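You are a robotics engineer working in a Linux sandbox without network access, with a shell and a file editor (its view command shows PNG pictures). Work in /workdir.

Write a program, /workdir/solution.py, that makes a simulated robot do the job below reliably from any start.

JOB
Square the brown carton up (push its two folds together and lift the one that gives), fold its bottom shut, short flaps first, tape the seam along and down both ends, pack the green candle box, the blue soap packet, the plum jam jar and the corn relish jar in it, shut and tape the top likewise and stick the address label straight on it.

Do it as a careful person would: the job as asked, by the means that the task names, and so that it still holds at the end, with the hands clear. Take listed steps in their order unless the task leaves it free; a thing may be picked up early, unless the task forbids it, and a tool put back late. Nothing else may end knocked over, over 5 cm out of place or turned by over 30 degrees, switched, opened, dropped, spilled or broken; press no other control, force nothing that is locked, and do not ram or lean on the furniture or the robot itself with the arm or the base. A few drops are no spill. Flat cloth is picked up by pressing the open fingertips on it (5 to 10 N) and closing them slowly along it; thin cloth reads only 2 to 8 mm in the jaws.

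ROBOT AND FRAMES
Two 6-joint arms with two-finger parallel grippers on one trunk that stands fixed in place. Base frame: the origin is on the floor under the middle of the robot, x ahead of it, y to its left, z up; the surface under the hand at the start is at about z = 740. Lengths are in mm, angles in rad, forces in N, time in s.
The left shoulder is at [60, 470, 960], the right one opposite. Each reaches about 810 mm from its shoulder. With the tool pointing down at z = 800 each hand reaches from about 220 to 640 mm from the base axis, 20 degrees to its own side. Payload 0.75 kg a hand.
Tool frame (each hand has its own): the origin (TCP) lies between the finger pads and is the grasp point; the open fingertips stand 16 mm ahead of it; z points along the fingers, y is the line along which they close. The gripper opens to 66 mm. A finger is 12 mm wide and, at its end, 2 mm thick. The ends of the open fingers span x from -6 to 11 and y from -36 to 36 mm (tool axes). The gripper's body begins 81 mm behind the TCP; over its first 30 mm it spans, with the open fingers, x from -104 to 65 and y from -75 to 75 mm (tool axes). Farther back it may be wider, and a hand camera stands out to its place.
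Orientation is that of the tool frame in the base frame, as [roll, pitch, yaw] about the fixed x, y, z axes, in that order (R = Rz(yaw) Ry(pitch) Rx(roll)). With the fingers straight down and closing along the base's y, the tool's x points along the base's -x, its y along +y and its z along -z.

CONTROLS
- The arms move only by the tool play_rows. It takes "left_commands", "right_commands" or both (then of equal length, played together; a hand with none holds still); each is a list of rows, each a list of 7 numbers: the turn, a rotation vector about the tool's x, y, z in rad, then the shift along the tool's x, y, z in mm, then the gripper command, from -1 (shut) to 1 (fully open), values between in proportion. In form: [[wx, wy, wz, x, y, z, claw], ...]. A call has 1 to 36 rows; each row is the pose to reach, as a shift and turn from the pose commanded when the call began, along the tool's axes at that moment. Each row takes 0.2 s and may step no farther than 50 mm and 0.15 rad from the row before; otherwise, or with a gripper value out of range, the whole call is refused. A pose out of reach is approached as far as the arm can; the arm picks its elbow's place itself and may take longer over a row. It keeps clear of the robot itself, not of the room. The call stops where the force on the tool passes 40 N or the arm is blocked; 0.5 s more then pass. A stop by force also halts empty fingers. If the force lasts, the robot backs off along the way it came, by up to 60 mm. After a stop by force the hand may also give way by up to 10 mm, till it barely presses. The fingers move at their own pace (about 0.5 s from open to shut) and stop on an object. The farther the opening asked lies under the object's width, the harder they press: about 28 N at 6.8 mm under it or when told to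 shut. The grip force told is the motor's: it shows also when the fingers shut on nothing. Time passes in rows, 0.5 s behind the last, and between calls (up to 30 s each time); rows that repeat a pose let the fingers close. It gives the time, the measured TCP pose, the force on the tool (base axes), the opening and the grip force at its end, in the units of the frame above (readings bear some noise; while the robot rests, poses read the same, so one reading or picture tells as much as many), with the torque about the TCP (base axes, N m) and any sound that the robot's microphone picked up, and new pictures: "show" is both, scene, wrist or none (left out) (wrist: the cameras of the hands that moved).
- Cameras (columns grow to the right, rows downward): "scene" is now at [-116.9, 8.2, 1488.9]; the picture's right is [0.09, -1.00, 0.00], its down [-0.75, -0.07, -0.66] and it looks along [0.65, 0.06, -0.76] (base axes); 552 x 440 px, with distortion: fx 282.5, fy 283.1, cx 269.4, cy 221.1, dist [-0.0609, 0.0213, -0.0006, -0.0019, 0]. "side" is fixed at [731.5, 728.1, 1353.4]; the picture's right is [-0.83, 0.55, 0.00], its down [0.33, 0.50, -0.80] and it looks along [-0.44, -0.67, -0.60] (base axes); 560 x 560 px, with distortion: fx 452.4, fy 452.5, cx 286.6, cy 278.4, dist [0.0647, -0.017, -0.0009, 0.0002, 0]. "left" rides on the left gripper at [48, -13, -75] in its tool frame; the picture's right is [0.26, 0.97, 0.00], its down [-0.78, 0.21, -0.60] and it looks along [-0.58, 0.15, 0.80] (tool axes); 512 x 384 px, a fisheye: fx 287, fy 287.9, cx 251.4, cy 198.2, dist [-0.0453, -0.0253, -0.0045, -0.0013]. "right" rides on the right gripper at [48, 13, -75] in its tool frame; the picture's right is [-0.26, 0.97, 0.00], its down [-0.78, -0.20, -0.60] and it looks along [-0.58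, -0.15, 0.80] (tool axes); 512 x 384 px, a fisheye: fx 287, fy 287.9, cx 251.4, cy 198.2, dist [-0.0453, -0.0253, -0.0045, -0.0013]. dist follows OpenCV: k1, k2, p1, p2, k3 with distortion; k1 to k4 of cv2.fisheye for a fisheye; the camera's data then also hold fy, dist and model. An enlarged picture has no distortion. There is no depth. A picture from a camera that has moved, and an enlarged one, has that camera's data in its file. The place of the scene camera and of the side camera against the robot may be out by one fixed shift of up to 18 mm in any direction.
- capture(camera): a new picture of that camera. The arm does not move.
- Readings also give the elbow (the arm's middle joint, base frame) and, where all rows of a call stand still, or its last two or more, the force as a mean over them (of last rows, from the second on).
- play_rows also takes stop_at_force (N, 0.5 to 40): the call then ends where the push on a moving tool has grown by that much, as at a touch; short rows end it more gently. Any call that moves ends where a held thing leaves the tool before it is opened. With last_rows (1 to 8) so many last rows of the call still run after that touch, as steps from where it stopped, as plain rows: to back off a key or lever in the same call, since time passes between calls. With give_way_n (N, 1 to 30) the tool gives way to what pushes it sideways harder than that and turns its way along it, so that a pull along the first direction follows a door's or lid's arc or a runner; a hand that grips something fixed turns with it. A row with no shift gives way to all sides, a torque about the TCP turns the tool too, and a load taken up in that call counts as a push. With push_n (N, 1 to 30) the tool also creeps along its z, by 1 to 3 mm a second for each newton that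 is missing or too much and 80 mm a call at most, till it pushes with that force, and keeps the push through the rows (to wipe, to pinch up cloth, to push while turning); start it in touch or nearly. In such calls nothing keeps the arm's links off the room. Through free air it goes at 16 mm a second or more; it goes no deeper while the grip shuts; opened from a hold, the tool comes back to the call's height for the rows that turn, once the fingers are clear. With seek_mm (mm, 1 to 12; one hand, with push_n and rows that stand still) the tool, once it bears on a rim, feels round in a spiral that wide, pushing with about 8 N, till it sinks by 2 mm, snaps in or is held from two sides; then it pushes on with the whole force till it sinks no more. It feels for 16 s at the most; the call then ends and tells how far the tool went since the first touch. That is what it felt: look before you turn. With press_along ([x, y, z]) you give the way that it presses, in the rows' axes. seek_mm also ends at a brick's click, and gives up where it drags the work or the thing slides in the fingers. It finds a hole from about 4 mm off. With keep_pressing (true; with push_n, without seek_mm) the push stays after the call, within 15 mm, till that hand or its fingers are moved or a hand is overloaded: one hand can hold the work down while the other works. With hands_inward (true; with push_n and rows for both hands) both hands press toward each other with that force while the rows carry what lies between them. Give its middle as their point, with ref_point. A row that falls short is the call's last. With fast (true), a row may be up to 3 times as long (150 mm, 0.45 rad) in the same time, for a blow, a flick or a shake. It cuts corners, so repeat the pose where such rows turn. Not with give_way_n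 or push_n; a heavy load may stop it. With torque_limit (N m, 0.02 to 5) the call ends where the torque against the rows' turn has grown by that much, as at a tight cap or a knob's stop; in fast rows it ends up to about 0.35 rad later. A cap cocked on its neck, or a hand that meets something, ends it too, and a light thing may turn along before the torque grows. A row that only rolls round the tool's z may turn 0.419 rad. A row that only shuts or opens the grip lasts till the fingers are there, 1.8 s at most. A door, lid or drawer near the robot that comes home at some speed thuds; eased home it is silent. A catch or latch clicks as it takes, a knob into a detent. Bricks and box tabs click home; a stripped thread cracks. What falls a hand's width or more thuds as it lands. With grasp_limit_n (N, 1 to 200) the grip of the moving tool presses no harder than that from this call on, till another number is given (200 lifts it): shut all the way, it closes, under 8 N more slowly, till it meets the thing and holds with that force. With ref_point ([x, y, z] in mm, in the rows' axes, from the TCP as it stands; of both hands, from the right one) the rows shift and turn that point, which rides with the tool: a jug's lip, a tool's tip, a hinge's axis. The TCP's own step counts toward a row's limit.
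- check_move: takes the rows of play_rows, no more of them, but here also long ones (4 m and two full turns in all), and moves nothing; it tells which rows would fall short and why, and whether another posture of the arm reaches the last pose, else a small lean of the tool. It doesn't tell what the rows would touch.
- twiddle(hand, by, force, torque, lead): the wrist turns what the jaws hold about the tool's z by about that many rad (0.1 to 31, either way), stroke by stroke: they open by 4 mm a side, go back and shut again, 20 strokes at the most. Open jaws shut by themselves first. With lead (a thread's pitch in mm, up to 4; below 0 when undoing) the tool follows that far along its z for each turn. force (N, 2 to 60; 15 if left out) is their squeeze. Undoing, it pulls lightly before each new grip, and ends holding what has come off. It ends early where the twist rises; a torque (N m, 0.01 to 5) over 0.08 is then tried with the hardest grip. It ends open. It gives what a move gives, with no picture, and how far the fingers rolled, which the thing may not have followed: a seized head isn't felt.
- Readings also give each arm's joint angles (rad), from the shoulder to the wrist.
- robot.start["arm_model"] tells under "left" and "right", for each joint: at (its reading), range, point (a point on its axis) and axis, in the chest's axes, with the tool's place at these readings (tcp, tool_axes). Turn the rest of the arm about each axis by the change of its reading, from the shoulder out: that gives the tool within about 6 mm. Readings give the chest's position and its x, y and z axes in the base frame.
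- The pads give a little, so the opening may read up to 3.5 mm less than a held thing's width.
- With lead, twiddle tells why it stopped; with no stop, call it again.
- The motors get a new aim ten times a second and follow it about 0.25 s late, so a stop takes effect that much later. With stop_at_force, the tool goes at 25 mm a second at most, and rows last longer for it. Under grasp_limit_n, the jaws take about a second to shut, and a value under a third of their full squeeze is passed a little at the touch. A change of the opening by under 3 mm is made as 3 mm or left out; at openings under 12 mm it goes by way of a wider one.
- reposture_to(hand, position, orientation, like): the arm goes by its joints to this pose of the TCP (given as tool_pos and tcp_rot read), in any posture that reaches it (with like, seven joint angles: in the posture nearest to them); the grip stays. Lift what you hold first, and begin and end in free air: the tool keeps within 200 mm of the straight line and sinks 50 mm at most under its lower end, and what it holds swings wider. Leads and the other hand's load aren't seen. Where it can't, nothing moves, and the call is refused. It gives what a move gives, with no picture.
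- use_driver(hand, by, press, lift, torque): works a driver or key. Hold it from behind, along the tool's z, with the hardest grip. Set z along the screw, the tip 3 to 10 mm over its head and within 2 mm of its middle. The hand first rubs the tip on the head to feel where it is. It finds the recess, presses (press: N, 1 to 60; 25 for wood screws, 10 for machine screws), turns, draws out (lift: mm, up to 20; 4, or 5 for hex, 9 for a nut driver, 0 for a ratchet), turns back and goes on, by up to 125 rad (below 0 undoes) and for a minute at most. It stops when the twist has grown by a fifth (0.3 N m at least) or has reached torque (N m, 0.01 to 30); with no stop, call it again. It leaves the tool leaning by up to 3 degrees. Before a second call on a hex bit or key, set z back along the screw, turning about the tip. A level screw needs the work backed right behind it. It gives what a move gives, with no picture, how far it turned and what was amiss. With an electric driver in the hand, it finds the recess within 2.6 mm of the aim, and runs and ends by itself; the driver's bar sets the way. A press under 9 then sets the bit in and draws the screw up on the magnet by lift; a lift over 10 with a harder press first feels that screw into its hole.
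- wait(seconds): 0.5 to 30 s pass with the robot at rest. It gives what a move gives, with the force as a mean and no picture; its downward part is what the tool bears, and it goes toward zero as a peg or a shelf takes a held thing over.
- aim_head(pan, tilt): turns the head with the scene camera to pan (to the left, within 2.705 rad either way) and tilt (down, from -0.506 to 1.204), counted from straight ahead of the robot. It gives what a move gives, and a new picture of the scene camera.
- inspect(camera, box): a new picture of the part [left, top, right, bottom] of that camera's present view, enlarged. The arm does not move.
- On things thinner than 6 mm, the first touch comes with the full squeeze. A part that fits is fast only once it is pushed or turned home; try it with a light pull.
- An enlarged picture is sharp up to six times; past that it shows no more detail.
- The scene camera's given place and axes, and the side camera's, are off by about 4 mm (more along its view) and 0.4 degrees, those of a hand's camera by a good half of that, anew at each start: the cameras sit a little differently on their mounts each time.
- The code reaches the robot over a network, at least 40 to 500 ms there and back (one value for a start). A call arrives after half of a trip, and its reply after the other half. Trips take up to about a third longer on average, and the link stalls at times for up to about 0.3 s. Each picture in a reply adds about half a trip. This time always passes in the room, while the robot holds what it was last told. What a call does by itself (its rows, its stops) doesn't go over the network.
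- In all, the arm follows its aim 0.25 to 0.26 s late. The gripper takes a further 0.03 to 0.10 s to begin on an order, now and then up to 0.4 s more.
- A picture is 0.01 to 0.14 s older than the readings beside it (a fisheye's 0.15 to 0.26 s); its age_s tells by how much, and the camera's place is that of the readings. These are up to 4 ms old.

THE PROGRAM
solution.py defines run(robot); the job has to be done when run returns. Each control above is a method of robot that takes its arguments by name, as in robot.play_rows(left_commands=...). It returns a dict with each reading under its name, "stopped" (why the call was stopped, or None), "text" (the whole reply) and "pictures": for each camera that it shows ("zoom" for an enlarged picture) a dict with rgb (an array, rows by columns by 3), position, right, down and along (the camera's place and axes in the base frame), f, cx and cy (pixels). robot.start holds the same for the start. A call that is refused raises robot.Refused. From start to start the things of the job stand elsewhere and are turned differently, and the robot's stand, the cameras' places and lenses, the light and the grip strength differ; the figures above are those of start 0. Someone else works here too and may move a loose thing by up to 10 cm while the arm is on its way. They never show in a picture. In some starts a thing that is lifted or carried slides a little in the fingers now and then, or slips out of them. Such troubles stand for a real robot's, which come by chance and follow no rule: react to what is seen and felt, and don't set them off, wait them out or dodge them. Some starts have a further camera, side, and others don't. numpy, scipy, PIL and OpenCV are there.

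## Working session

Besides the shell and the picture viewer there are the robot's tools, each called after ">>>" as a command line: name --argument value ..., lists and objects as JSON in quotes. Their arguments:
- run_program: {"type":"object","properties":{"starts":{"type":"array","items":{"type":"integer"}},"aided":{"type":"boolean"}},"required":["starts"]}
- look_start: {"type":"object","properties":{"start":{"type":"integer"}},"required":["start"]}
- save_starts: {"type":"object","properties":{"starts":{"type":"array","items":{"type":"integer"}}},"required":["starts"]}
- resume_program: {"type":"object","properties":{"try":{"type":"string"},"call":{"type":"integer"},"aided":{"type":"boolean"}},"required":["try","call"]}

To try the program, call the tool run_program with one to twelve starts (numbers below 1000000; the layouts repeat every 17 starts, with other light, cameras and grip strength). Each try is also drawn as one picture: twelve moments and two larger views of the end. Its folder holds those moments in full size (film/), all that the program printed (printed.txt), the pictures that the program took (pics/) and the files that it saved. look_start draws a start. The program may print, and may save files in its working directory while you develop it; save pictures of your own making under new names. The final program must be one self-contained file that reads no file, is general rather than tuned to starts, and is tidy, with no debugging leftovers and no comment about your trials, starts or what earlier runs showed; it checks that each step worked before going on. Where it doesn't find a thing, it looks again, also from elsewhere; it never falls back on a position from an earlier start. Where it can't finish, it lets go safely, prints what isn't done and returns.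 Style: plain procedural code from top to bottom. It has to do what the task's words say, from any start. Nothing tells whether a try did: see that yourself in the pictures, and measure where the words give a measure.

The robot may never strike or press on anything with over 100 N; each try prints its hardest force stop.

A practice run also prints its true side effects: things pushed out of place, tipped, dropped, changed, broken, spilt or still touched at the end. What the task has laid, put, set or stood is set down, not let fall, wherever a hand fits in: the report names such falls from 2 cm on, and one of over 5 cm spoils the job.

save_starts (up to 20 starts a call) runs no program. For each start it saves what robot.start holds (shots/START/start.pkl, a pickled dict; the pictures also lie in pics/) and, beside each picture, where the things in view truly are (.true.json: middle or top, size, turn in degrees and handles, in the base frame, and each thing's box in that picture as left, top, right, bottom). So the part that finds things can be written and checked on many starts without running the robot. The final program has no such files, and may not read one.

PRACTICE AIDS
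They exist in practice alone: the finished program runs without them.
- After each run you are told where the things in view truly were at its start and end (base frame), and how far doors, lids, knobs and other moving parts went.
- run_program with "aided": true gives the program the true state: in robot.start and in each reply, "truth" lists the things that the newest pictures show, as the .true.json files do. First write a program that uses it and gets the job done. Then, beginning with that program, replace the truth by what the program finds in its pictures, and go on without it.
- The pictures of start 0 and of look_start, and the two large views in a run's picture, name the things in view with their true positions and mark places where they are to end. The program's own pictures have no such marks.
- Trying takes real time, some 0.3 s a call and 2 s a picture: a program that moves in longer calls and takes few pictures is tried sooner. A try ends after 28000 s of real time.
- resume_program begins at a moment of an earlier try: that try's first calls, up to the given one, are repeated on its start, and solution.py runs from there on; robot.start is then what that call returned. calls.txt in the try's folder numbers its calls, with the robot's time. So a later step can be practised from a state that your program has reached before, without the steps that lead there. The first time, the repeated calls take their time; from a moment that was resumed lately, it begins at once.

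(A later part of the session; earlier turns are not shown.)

View /workdir/tmp/m.png

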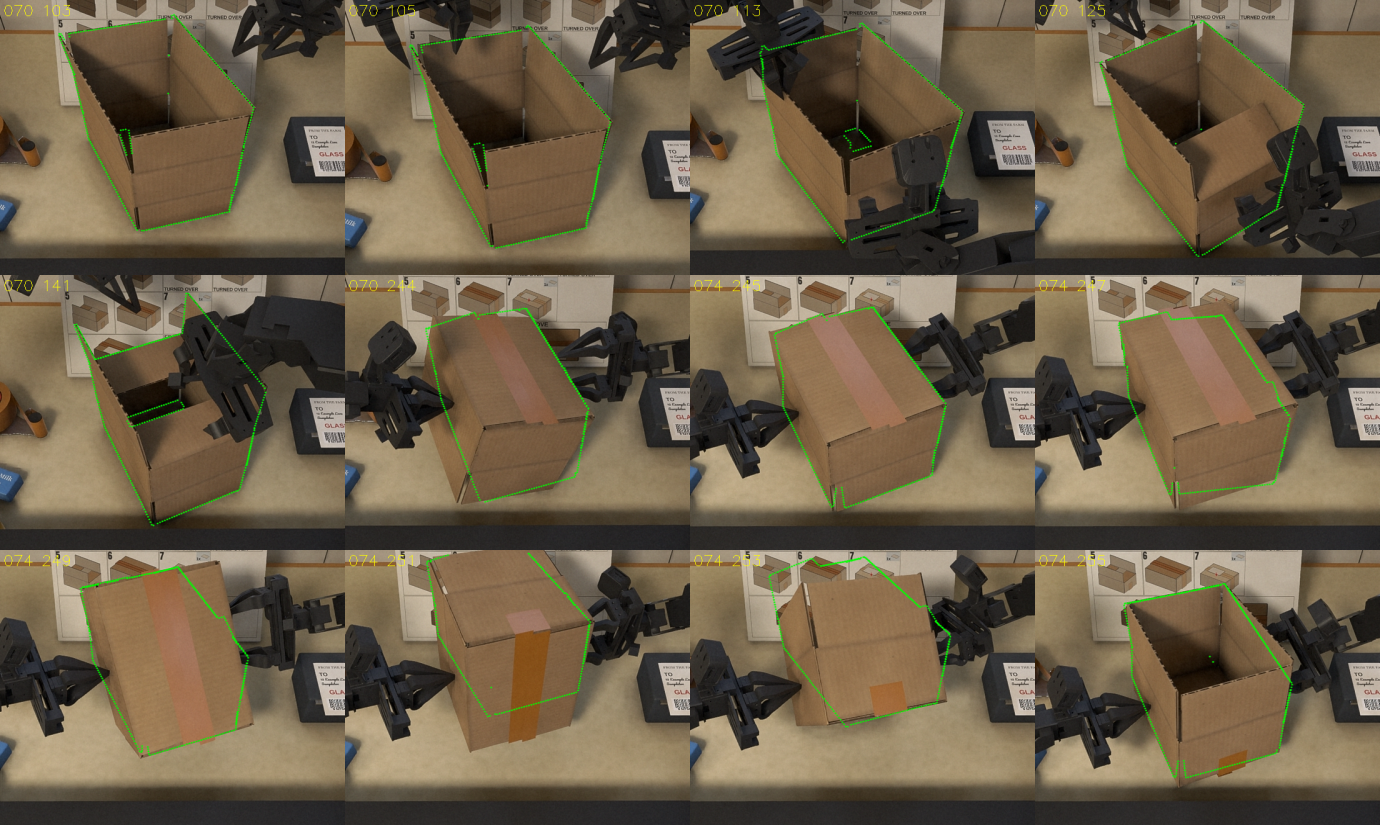

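```bash
cd /workdir && ls && wc -l *.py
```

```text
core.py
dev.py
dry.py
lib2.py
look1.py
mk.py
model.py
old
pics
runs
shots
sight.py
solution.py
stages.txt
start0
tmp
vis.py
work1.py
work2.py
work3.py
work4.py
   523 core.py
   136 dev.py
    53 dry.py
   324 lib2.py
   141 look1.py
    17 mk.py
    57 model.py
   216 sight.py
  1552 solution.py
    26 vis.py
   387 work1.py
   144 work2.py
   203 work3.py
    82 work4.py
  3861 total
```

```bash
cd /workdir && cat core.py
```

```text
"""Make up a carton, pack it, tape it shut and label it.

Lengths are in mm and angles in degrees; only joint angles are in rad.
A key is what a hand is to reach: (position, axes, opening of the jaws).
"""
import cv2
import numpy as np
from scipy.spatial.transform import Rotation

HANDS = ('left', 'right')
SIDE = {'left': 1.0, 'right': -1.0}
X, Y, Z = np.eye(3)
TABLE = 740.0
OPEN = 66.0
LIMITS = np.array([[-3.0, 3.0], [-1.78, 1.19], [0.07, 3.07],
                   [-3.0, 3.0], [-1.80, 2.16], [-3.0, 3.0]])
ELBOW = np.array([59.55, 0.0, 300.0])
UPPER_ARM, FOREARM, HAND = np.linalg.norm(ELBOW), 300.0, 199.7
CRANK = np.arctan2(ELBOW[0], ELBOW[2])
STIFFNESS = np.array([150, 265, 265, 60, 90, 22])  # N m per rad

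LINK = {}   # the robot and its last reply
ARM = {}    # for each hand: its aim, its command and what it carries
WORLD = {}  # what has been seen


class Trouble(Exception):
    """A step did not work."""


# ---------------------------------------------------------------- geometry

def sind(a):
    return np.sin(np.radians(a))


def cosd(a):
    return np.cos(np.radians(a))


def unit(v):
    return np.asarray(v, float) / np.linalg.norm(v)


def turn(axis, degrees):
    return Rotation.from_rotvec(unit(axis) * np.radians(degrees)).as_matrix()


def about_z(rad):
    c, s = np.cos(rad), np.sin(rad)
    return np.array([[c, -s, 0], [s, c, 0], [0, 0, 1.0]])


def about_y(rad):
    c, s = np.cos(rad), np.sin(rad)
    return np.array([[c, 0, s], [0, 1.0, 0], [-s, 0, c]])


def rotvec(R):
    return Rotation.from_matrix(R).as_rotvec()


def angle_between(A, B):
    return np.degrees(np.arccos(np.clip((np.trace(A.T @ B) - 1) / 2, -1, 1)))


def wrap(degrees, period=360):
    return (degrees + period / 2) % period - period / 2


def heading(yaw):
    return np.array([cosd(yaw), sind(yaw), 0.0])


def yaw_of(v):
    return np.degrees(np.arctan2(v[1], v[0]))


def axes(z, y):
    """Tool axes with the fingers along z, closing as nearly as can be along y."""
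    z = unit(z)
    y = unit(y - z * (y @ z))
    return np.column_stack([np.cross(y, z), y, z])


def leaning(toward, lean, flip=1):
    """Fingers down, tips leaning one way and side by side; flip=1 turns the camera that way."""
    return axes(toward * sind(lean) - Z * cosd(lean), flip * np.cross(toward, Z))


def tips_at(point, R, opening, finger=0):
    """The key that puts one fingertip (finger=1 or -1, along y) or their middle at a point."""
    return point - R @ [2, finger * (opening / 2 + 1), 16], R, opening


def shifted(key, shift, opening=None):
    return key[0] + shift, key[1], key[2] if opening is None else opening


def blend(a, b, t):
    R = a[1] @ Rotation.from_rotvec(rotvec(a[1].T @ b[1]) * t).as_matrix()
    return a[0] + (b[0] - a[0]) * t, R, b[2]


def divide(paths, step, bend):
    """Cut paths that are played together into steps of at most that length and angle."""
    out = {h: [] for h in paths}
    for i in range(1, len(next(iter(paths.values())))):
        size = max(max(np.linalg.norm(p[i][0] - p[i - 1][0]) / step,
                       angle_between(p[i][1], p[i - 1][1]) / bend) for p in paths.values())
        n = max(1, int(np.ceil(size - 1e-6)))
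        for h, p in paths.items():
            out[h] += [blend(p[i - 1], p[i], (j + 1) / n) for j in range(n)]
    return out


# -------------------------------------------------------------- kinematics

def shoulder(hand):
    return np.array([60.0, 470.0 * SIDE[hand], 960.0])


def forward(hand, q):
    s = -SIDE[hand]
    waist = about_z(s * q[0])
    fore = waist @ about_y(q[1] + q[2])
    R = fore @ about_z(s * q[3]) @ about_y(q[4]) @ about_z(s * q[5])
    return shoulder(hand) + waist @ about_y(q[1]) @ ELBOW + FOREARM * fore[:, 2] + HAND * R[:, 2], R


def joint_margin(q):
    return min((q - LIMITS[:, 0]).min(), (LIMITS[:, 1] - q).min())


def postures(hand, position, R):
    """The joint angles, within their ranges, that give this pose."""
    s = -SIDE[hand]
    w = position - HAND * R[:, 2] - shoulder(hand)
    d = np.linalg.norm(w)
    if not 60 < d < UPPER_ARM + FOREARM - 1:
        return []
    waist = np.arctan2(w[1], w[0])
    pitch = np.arctan2(np.hypot(w[0], w[1]), w[2])
    upper = pitch - CRANK - np.arccos((UPPER_ARM**2 + d * d - FOREARM**2) / (2 * UPPER_ARM * d))
    fore = pitch + np.arccos((FOREARM**2 + d * d - UPPER_ARM**2) / (2 * FOREARM * d))
    M = (about_z(waist) @ about_y(fore)).T @ R
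    found = [np.array([s * waist, upper, fore - upper, s * np.arctan2(k * M[1, 2], k * M[0, 2]),
                       k * np.arccos(np.clip(M[2, 2], -1, 1)),
                       s * np.arctan2(k * M[2, 1], -k * M[2, 0])]) for k in (1, -1)]
    return [q for q in found if joint_margin(q) > 0]


def inverse(hand, position, R, near):
    return min(postures(hand, position, R), key=lambda q: np.abs(q - near).sum(), default=None)


def levers(hand, q):
    """How many metres the TCP moves for a radian of each joint."""
    return np.array([forward(hand, q + d)[0] for d in np.eye(6) / 1000]) - forward(hand, q)[0]


def softness(q):
    """How far each joint trails its command through friction, and how far it sags."""
    reach = UPPER_ARM * np.sin(q[1] + CRANK) + FOREARM * np.sin(q[1] + q[2])
    return (np.array([4, 11 + 0.021 * reach, 9.5, 4, 6, 4]) / 1000,
            np.array([0, 0.07 * (reach - 235), 0, 0, 3, 0]) / 1000)


# ---------------------------------------------------------------- readings

def joints(hand):
    return np.delete(np.array(LINK['reply'][hand + '_joint angles'], float), 2) + ARM[hand]['offset']


def reading(hand):
    reply = LINK['reply']
    return (np.array(reply[hand + '_tool_pos'], float),
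            Rotation.from_euler('xyz', reply[hand + '_tcp_rot']).as_matrix())


def pose(hand):
    """Where the hand truly is: its reading, put right for the joints' offsets."""
    (position, R), true = reading(hand), forward(hand, joints(hand))
    read = forward(hand, joints(hand) - ARM[hand]['offset'])
    return position + true[0] - read[0], true[1] @ read[1].T @ R


def gap(hand):
    return LINK['reply'][hand + '_finger_gap']


def aim(hand):
    return ARM[hand]['aim']


def lag(hand, direction):
    """How far the hand stays behind its aim: a measure of how hard it presses."""
    return (aim(hand)[0] - pose(hand)[0]) @ direction


def push(hand, direction):
    return -np.array(LINK['reply'][hand + '_contact_force']) @ direction


def give(hand, direction):
    """How many mm the hand gives way to a newton."""
    return 1000 * np.sum((levers(hand, ARM[hand]['q']) @ direction)**2 / STIFFNESS)


def read_posture(hand):
    q = inverse(hand, *pose(hand), joints(hand))
    return joints(hand) if q is None else q


# ------------------------------------------------------------------ motion

def adopt(hand):
    """Take the measured pose for the commanded one, as the robot does after a stop."""
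    arm, q = ARM[hand], read_posture(hand)
    friction, sag = softness(q)
    arm.update(command=reading(hand), aim=(*pose(hand), arm['aim'][2]), q=q, target=q + arm['bias'],
               slack=np.clip((sag - arm['bias']) / friction, -1, 1))


def connect(robot):
    LINK.update(robot=robot, reply=robot.start)
    for hand in HANDS:
        ARM[hand] = {'aim': (None, None, OPEN), 'bias': np.zeros(6), 'offset': np.zeros(6),
                     'load': None, 'force': np.zeros(3)}
        adopt(hand)


def commands_for(hand, keys):
    """Commands that lead the soft joints through the keys, and the arm's state after them."""
    arm = dict(ARM[hand])
    out = [(*arm['command'], arm['aim'][2])]
    for position, R, opening in keys:
        q = inverse(hand, position, R, arm['q'])
        if q is None or np.abs(q - arm['q']).max() > 0.7:
            raise Trouble(f'the {hand} hand cannot reach {position.round()}')
        target = q + arm['bias']
        slack = np.clip(arm['slack'] + (target - arm['target']) / 0.001, -1, 1)
        arm.update(q=q, target=target, slack=slack, aim=(position, R, opening))
        friction, sag = softness(q)
        strain = levers(hand, q) @ arm['force'] / STIFFNESS if arm['force'].any() else 0
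        out.append((*forward(hand, target - arm['offset'] + friction * slack - sag + strain), opening))
    return out, arm


def play(keys, step=25.0, bend=6.0, **options):
    """Move through {hand: [key, ...]}, by at most step mm and bend degrees a row."""
    count = max(len(k) for k in keys.values())
    wanted = divide({h: [aim(h), *k, *[k[-1]] * (count - len(k))] for h, k in keys.items()},
                    step, bend)
    planned = {h: commands_for(h, k) for h, k in wanted.items()}
    path = divide({h: p[0] for h, p in planned.items()}, 49.0, 8.45)
    total = len(next(iter(path.values())))
    size = int(np.ceil(total / np.ceil(total / 36)))
    ARM.update({h: p[1] for h, p in planned.items()})
    for first in range(0, total, size):
        rows = {}
        for h in path:
            p0, R0 = ARM[h]['command']
            part = path[h][first:first + size]
            rows[h + '_commands'] = [[*map(float, (*rotvec(R0.T @ R), *R0.T @ (p - p0))),
                                      float(np.clip(w / 33 - 1, -1, 1))] for p, R, w in part]
            ARM[h]['command'] = part[-1][:2]
        reply = LINK['reply'] = LINK['robot'].play_rows(**rows, **options)
        LINK['heard'] = LINK.get('heard', '') + ''.join(
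            line for line in reply['text'].split('\n') if 'heard' in line)
        short = [h for h in path if h + ' hand out of reach' in reply['text']]
        for h in path if reply['stopped'] else short:
            adopt(h)
        if short:
            raise Trouble(f'the {short[0]} hand fell short')
        if reply['stopped']:
            if 'held thing' not in reply['stopped'] or any(ARM[h]['load'] is not None for h in path):
                raise Trouble(reply['stopped'])
            row = first + int(reply['stopped'].split('row ')[1].split()[0].strip(':')) - 1
            return play({h: k[row * len(k) // total:] for h, k in wanted.items()},
                        step, bend, **options)


def move(hand, *keys, **options):
    play({hand: keys}, **options)


def nudge(hand, shift, opening=None, **options):
    move(hand, shifted(aim(hand), shift, opening), **options)


def withdraw(hand, distance, **options):
    nudge(hand, -distance * aim(hand)[1][:, 2], **options)


def jaws(hand, opening, **options):
    move(hand, *[shifted(aim(hand), 0, opening)] * 3, **options)


def settle(*hands, rounds=3):
    """Correct the joints until the hands stand where they are aimed."""
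    for _ in range(rounds):
        off = [h for h in hands if np.linalg.norm(pose(h)[0] - aim(h)[0]) > 1.2
               or angle_between(pose(h)[1], aim(h)[1]) > 1.2]
        if not off:
            return
        for h in off:
            error = ARM[h]['q'] - read_posture(h)
            error[np.abs(error) < 0.0015] = 0
            ARM[h]['bias'] = np.clip(ARM[h]['bias'] + 0.8 * error, -0.04, 0.04)
        play({h: [aim(h)] for h in off})


def feel(directions, reach, step=3.0):
    """Step along {hand: direction} until each hand meets something."""
    def effort(hand):
        return np.array([lag(hand, directions[hand]) / 3.5, push(hand, directions[hand]) / 7])

    least = {h: effort(h) for h in directions}
    for _ in range(int(reach / step)):
        play({h: [shifted(aim(h), step * directions[h])] for h in least})
        least = {h: np.minimum(e, effort(h)) for h, e in least.items()}
        for hand in [h for h, e in least.items() if (effort(h) - e).sum() > 1.5]:
            del least[hand]
            nudge(hand, -step * directions[hand])
        if not least:
            return
    raise Trouble(f'the {min(least)} hand felt nothing')


def bear(hand, force, direction=-Z):
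    """Press with that many newtons, also through the moves that follow, until ease is called."""
    arm = ARM[hand]
    for _ in range(6):
        lack = force - push(hand, direction)
        if abs(lack) < 2.5:
            return
        arm['force'] = np.clip(arm['force'] @ direction + 0.7 * lack, -30, 45) * direction
        move(hand, aim(hand))


def ease(*hands):
    for hand in hands:
        ARM[hand]['force'] = np.zeros(3)


# ---------------------------------------------------------------- planning

def block(centre, size, R=np.eye(3)):
    return np.asarray(centre, float), np.asarray(size, float) / 2, R


def distance_to_block(points, thing):
    centre, half, R = thing
    d = np.abs((points - centre) @ R) - half
    return np.linalg.norm(np.maximum(d, 0), axis=-1) + np.minimum(d.max(-1), 0)


ROOM = {'table': block([500, 0, TABLE - 100], [2000, 3000, 200]),
        'stand': block([-20, 0, 790], [400, 1400, 130])}


def hand_balls(opening):
    """Balls (x, y, z, radius) that stand for the hand, in tool axes."""
    finger = ((-3, 2, 13, 3), (8, 2, 13, 3), (-5, 4, 0, 6), (9, 4, 0, 6), (-10, 7, -20, 8),
              (11, 7, -20, 8), (-17, 13, -42, 10), (13, 13, -42, 10), (0, 12, -62, 16))
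    balls = [(x, s * (opening / 2 + y), z, r) for s in (1, -1) for x, y, z, r in finger]
    balls += [(x, s * y, -87, 14) for s in (1, -1) for x in (-10, 10) for y in (12, 37, 62)]
    balls += [(49, 0, -75, 16), (-45, 0, -110, 15), (-76, 0, -103, 25), (-100, 0, -103, 25),
              (0, 0, -122, 33), (0, 0, -160, 33), (0, 0, -200, 33)]
    return np.array(balls, float)


def arm_balls(hand, Q, opening):
    """Centres and radii of the balls that stand for the arm and its load in the postures Q."""
    Q, s = np.atleast_2d(Q), -SIDE[hand]
    upper = Rotation.from_euler('ZY', np.c_[s * Q[:, 0], Q[:, 1]])
    fore = Rotation.from_euler('ZY', np.c_[s * Q[:, 0], Q[:, 1] + Q[:, 2]])
    R = (fore * Rotation.from_euler('ZYZ', np.c_[s * Q[:, 3], Q[:, 4], s * Q[:, 5]])).as_matrix()
    elbow = (shoulder(hand) + upper.apply(ELBOW))[:, None]
    wrist = elbow + fore.apply(FOREARM * Z)[:, None]
    balls = hand_balls(opening)
    if ARM[hand]['load'] is not None:
        balls = np.vstack([balls, ARM[hand]['load']])
    t = np.arange(1, 7)[None, :, None] / 6
    centres = [wrist + np.einsum('nij,mj->nmi', R, balls[:, :3] + HAND * Z),
               wrist + (elbow - wrist) * t, elbow + (shoulder(hand) - elbow) * t[:, :3]]
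    return np.concatenate(centres, 1), np.r_[balls[:, 3], 40, 40, 28, 28, 30, 40, 35, 35, 35]


def clearances(hand, Q, opening, skip=()):
    """For each thing, how far the arm keeps from it in each of the postures Q."""
    centres, radii = arm_balls(hand, Q, opening)
    out = {}
    for name, thing in {**ROOM, **WORLD['blocks']}.items():
        if name not in skip:
            out[name] = (distance_to_block(centres, thing) - radii).min(1)
    if 'arm' not in skip:
        other = HANDS[hand == 'left']
        theirs, their_radii = arm_balls(other, ARM[other]['q'], aim(other)[2])
        d = np.linalg.norm(centres[:, :, None] - theirs, axis=3) - radii[:, None] - their_radii
        out['arm'] = d.min((1, 2)) - 10
    return out


def clearance(hand, Q, opening, skip=()):
    return np.min(list(clearances(hand, Q, opening, skip).values()), 0)


def trace(hand, keys, q):
    """The postures along the keys from q on, or None where the arm cannot follow."""
    out = [q]
    for position, R, _ in divide({hand: keys}, 30, 7)[hand]:
        q = inverse(hand, position, R, out[-1])
        if q is None or np.abs(q - out[-1]).max() > 0.6:
            return None
        out.append(q)
    return np.array(out)


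def rate(hand, options, skip=('carton', 'arm'), held=False):
    """Of some lists of keys, the one with most to spare: its marks, number and first posture.

    With held, the arm has to begin in the kind of posture that it has now.
    """
    found = [(-1000, None, None)]
    for i, keys in enumerate(options):
        for q in postures(hand, *keys[0][:2]):
            change = np.abs(q - ARM[hand]['q'])
            Q = None if held and change[3:].max() > 1.5 else trace(hand, keys, q)
            if Q is None:
                continue
            room = clearances(hand, Q, max(k[2] for k in keys), skip)
            room['table'] = room['table'] + 15
            room = np.min(list(room.values()))
            spare = min(0.2, *map(joint_margin, Q))
            bent = min(0.35, np.abs(Q[:, 4]).min(), 1.5 * (Q[:, 2].min() - CRANK))
            found.append((50 * spare + 30 * bent + min(room, 15) - 0.25 * change.sum() - 0.1 * i, i, q))
    return max(found, key=lambda f: f[0])


def choose(hand, options, skip=('carton', 'arm'), held=False):
    _, number, q = rate(hand, options, skip, held)
    if q is None:
        raise Trouble(f'the {hand} hand cannot reach {options[0][0][0].round()}')
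    return number, q


def room_along(hand, keys, thing):
    """How far the arm keeps from a thing along the keys."""
    Q = trace(hand, keys, choose(hand, [keys])[1])
    return clearances(hand, Q, max(k[2] for k in keys))[thing].min()


def free_way(hand, goal, opening):
    """Postures that lead round the things to the goal posture."""
    start, rng, best = ARM[hand]['q'], np.random.default_rng(0), None
    room_start, room_goal = clearance(hand, [start, goal], opening) - 2
    for i in range(500):
        spread = min(0.5, 0.1 + i / 300) * np.array([0.7, 0.6, 0.7, 1, 1, 1])
        vias = [np.clip(start + (goal - start) * t + rng.normal([0, -0.15, 0, 0, 0, 0], spread),
                        LIMITS[:, 0] + 0.1, LIMITS[:, 1] - 0.1)
                for t in ([], [0.5], [0.1, 0.9])[min(i, 1 + i % 2)]]
        nodes = [start, *vias, goal]
        path = np.vstack([np.linspace(a, b, int(np.abs(b - a).max() / 0.07) + 2)[1:]
                          for a, b in zip(nodes, nodes[1:])])
        need = np.minimum(25, np.minimum(room_start + 60 * np.abs(path - start).max(1),
                                         room_goal + 60 * np.abs(path - goal).max(1)))
        lack = max(0, (need - clearance(hand, path, opening)).max())
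        twist = np.abs(np.diff(path[:, 3]))[np.abs(path[1:, 4]) < 0.2].sum()
        cost = len(path) + 20 * lack + 8 * twist
        if best is None or cost < best[0]:
            best = cost, lack, path
        if best[1] == 0 and (i == 0 or i > 40):
            break
    if best[1] > 15:
        raise Trouble(f'no free way for the {hand} hand')
    return best[2]


def travel(hand, goal, opening, step=48):
    """Go round the things to the goal posture."""
    ARM[hand]['bias'] = np.zeros(6)
    for _ in range(3):
        path = free_way(hand, goal, max(opening, aim(hand)[2]))
        try:
            move(hand, *[(*forward(hand, q), opening) for q in path], step=step, bend=8)
        except Trouble as trouble:
            if 'fell short' not in str(trouble):
                raise
        if np.abs(joints(hand) - goal).max() < 0.3:
            return
        ARM[hand]['q'] = read_posture(hand)
    raise Trouble(f'the {hand} arm does not take the posture')


def approach(options, look, skip=('carton', 'arm')):
    """Bring each hand to the start of its best list of keys, look again, and return the lists.

    options gives each hand a function that makes the lists from what was last seen.
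    """
    for _ in range(4):
        picked = {}
        for hand, make in options.items():
            lists = make()
            picked[hand], q = choose(hand, lists, skip)
            travel(hand, q, lists[picked[hand]][0][2])
        look()
        keys = {hand: make()[picked[hand]] for hand, make in options.items()}
        if all(np.linalg.norm(k[0][0] - aim(h)[0]) < 18 for h, k in keys.items()):
            play({h: k[:1] for h, k in keys.items()})
            settle(*keys)
            return keys
    raise Trouble('the work does not stay put')


def park(*hands):
    """Stand clear of the work and of the head camera's view."""
    for hand in hands:
        out = heading(15 * SIDE[hand])
        position = shoulder(hand) + 260 * out + 130 * Z
        q = max(postures(hand, position, leaning(out, 0, -1)), key=joint_margin)
        travel(hand, q, aim(hand)[2])
```

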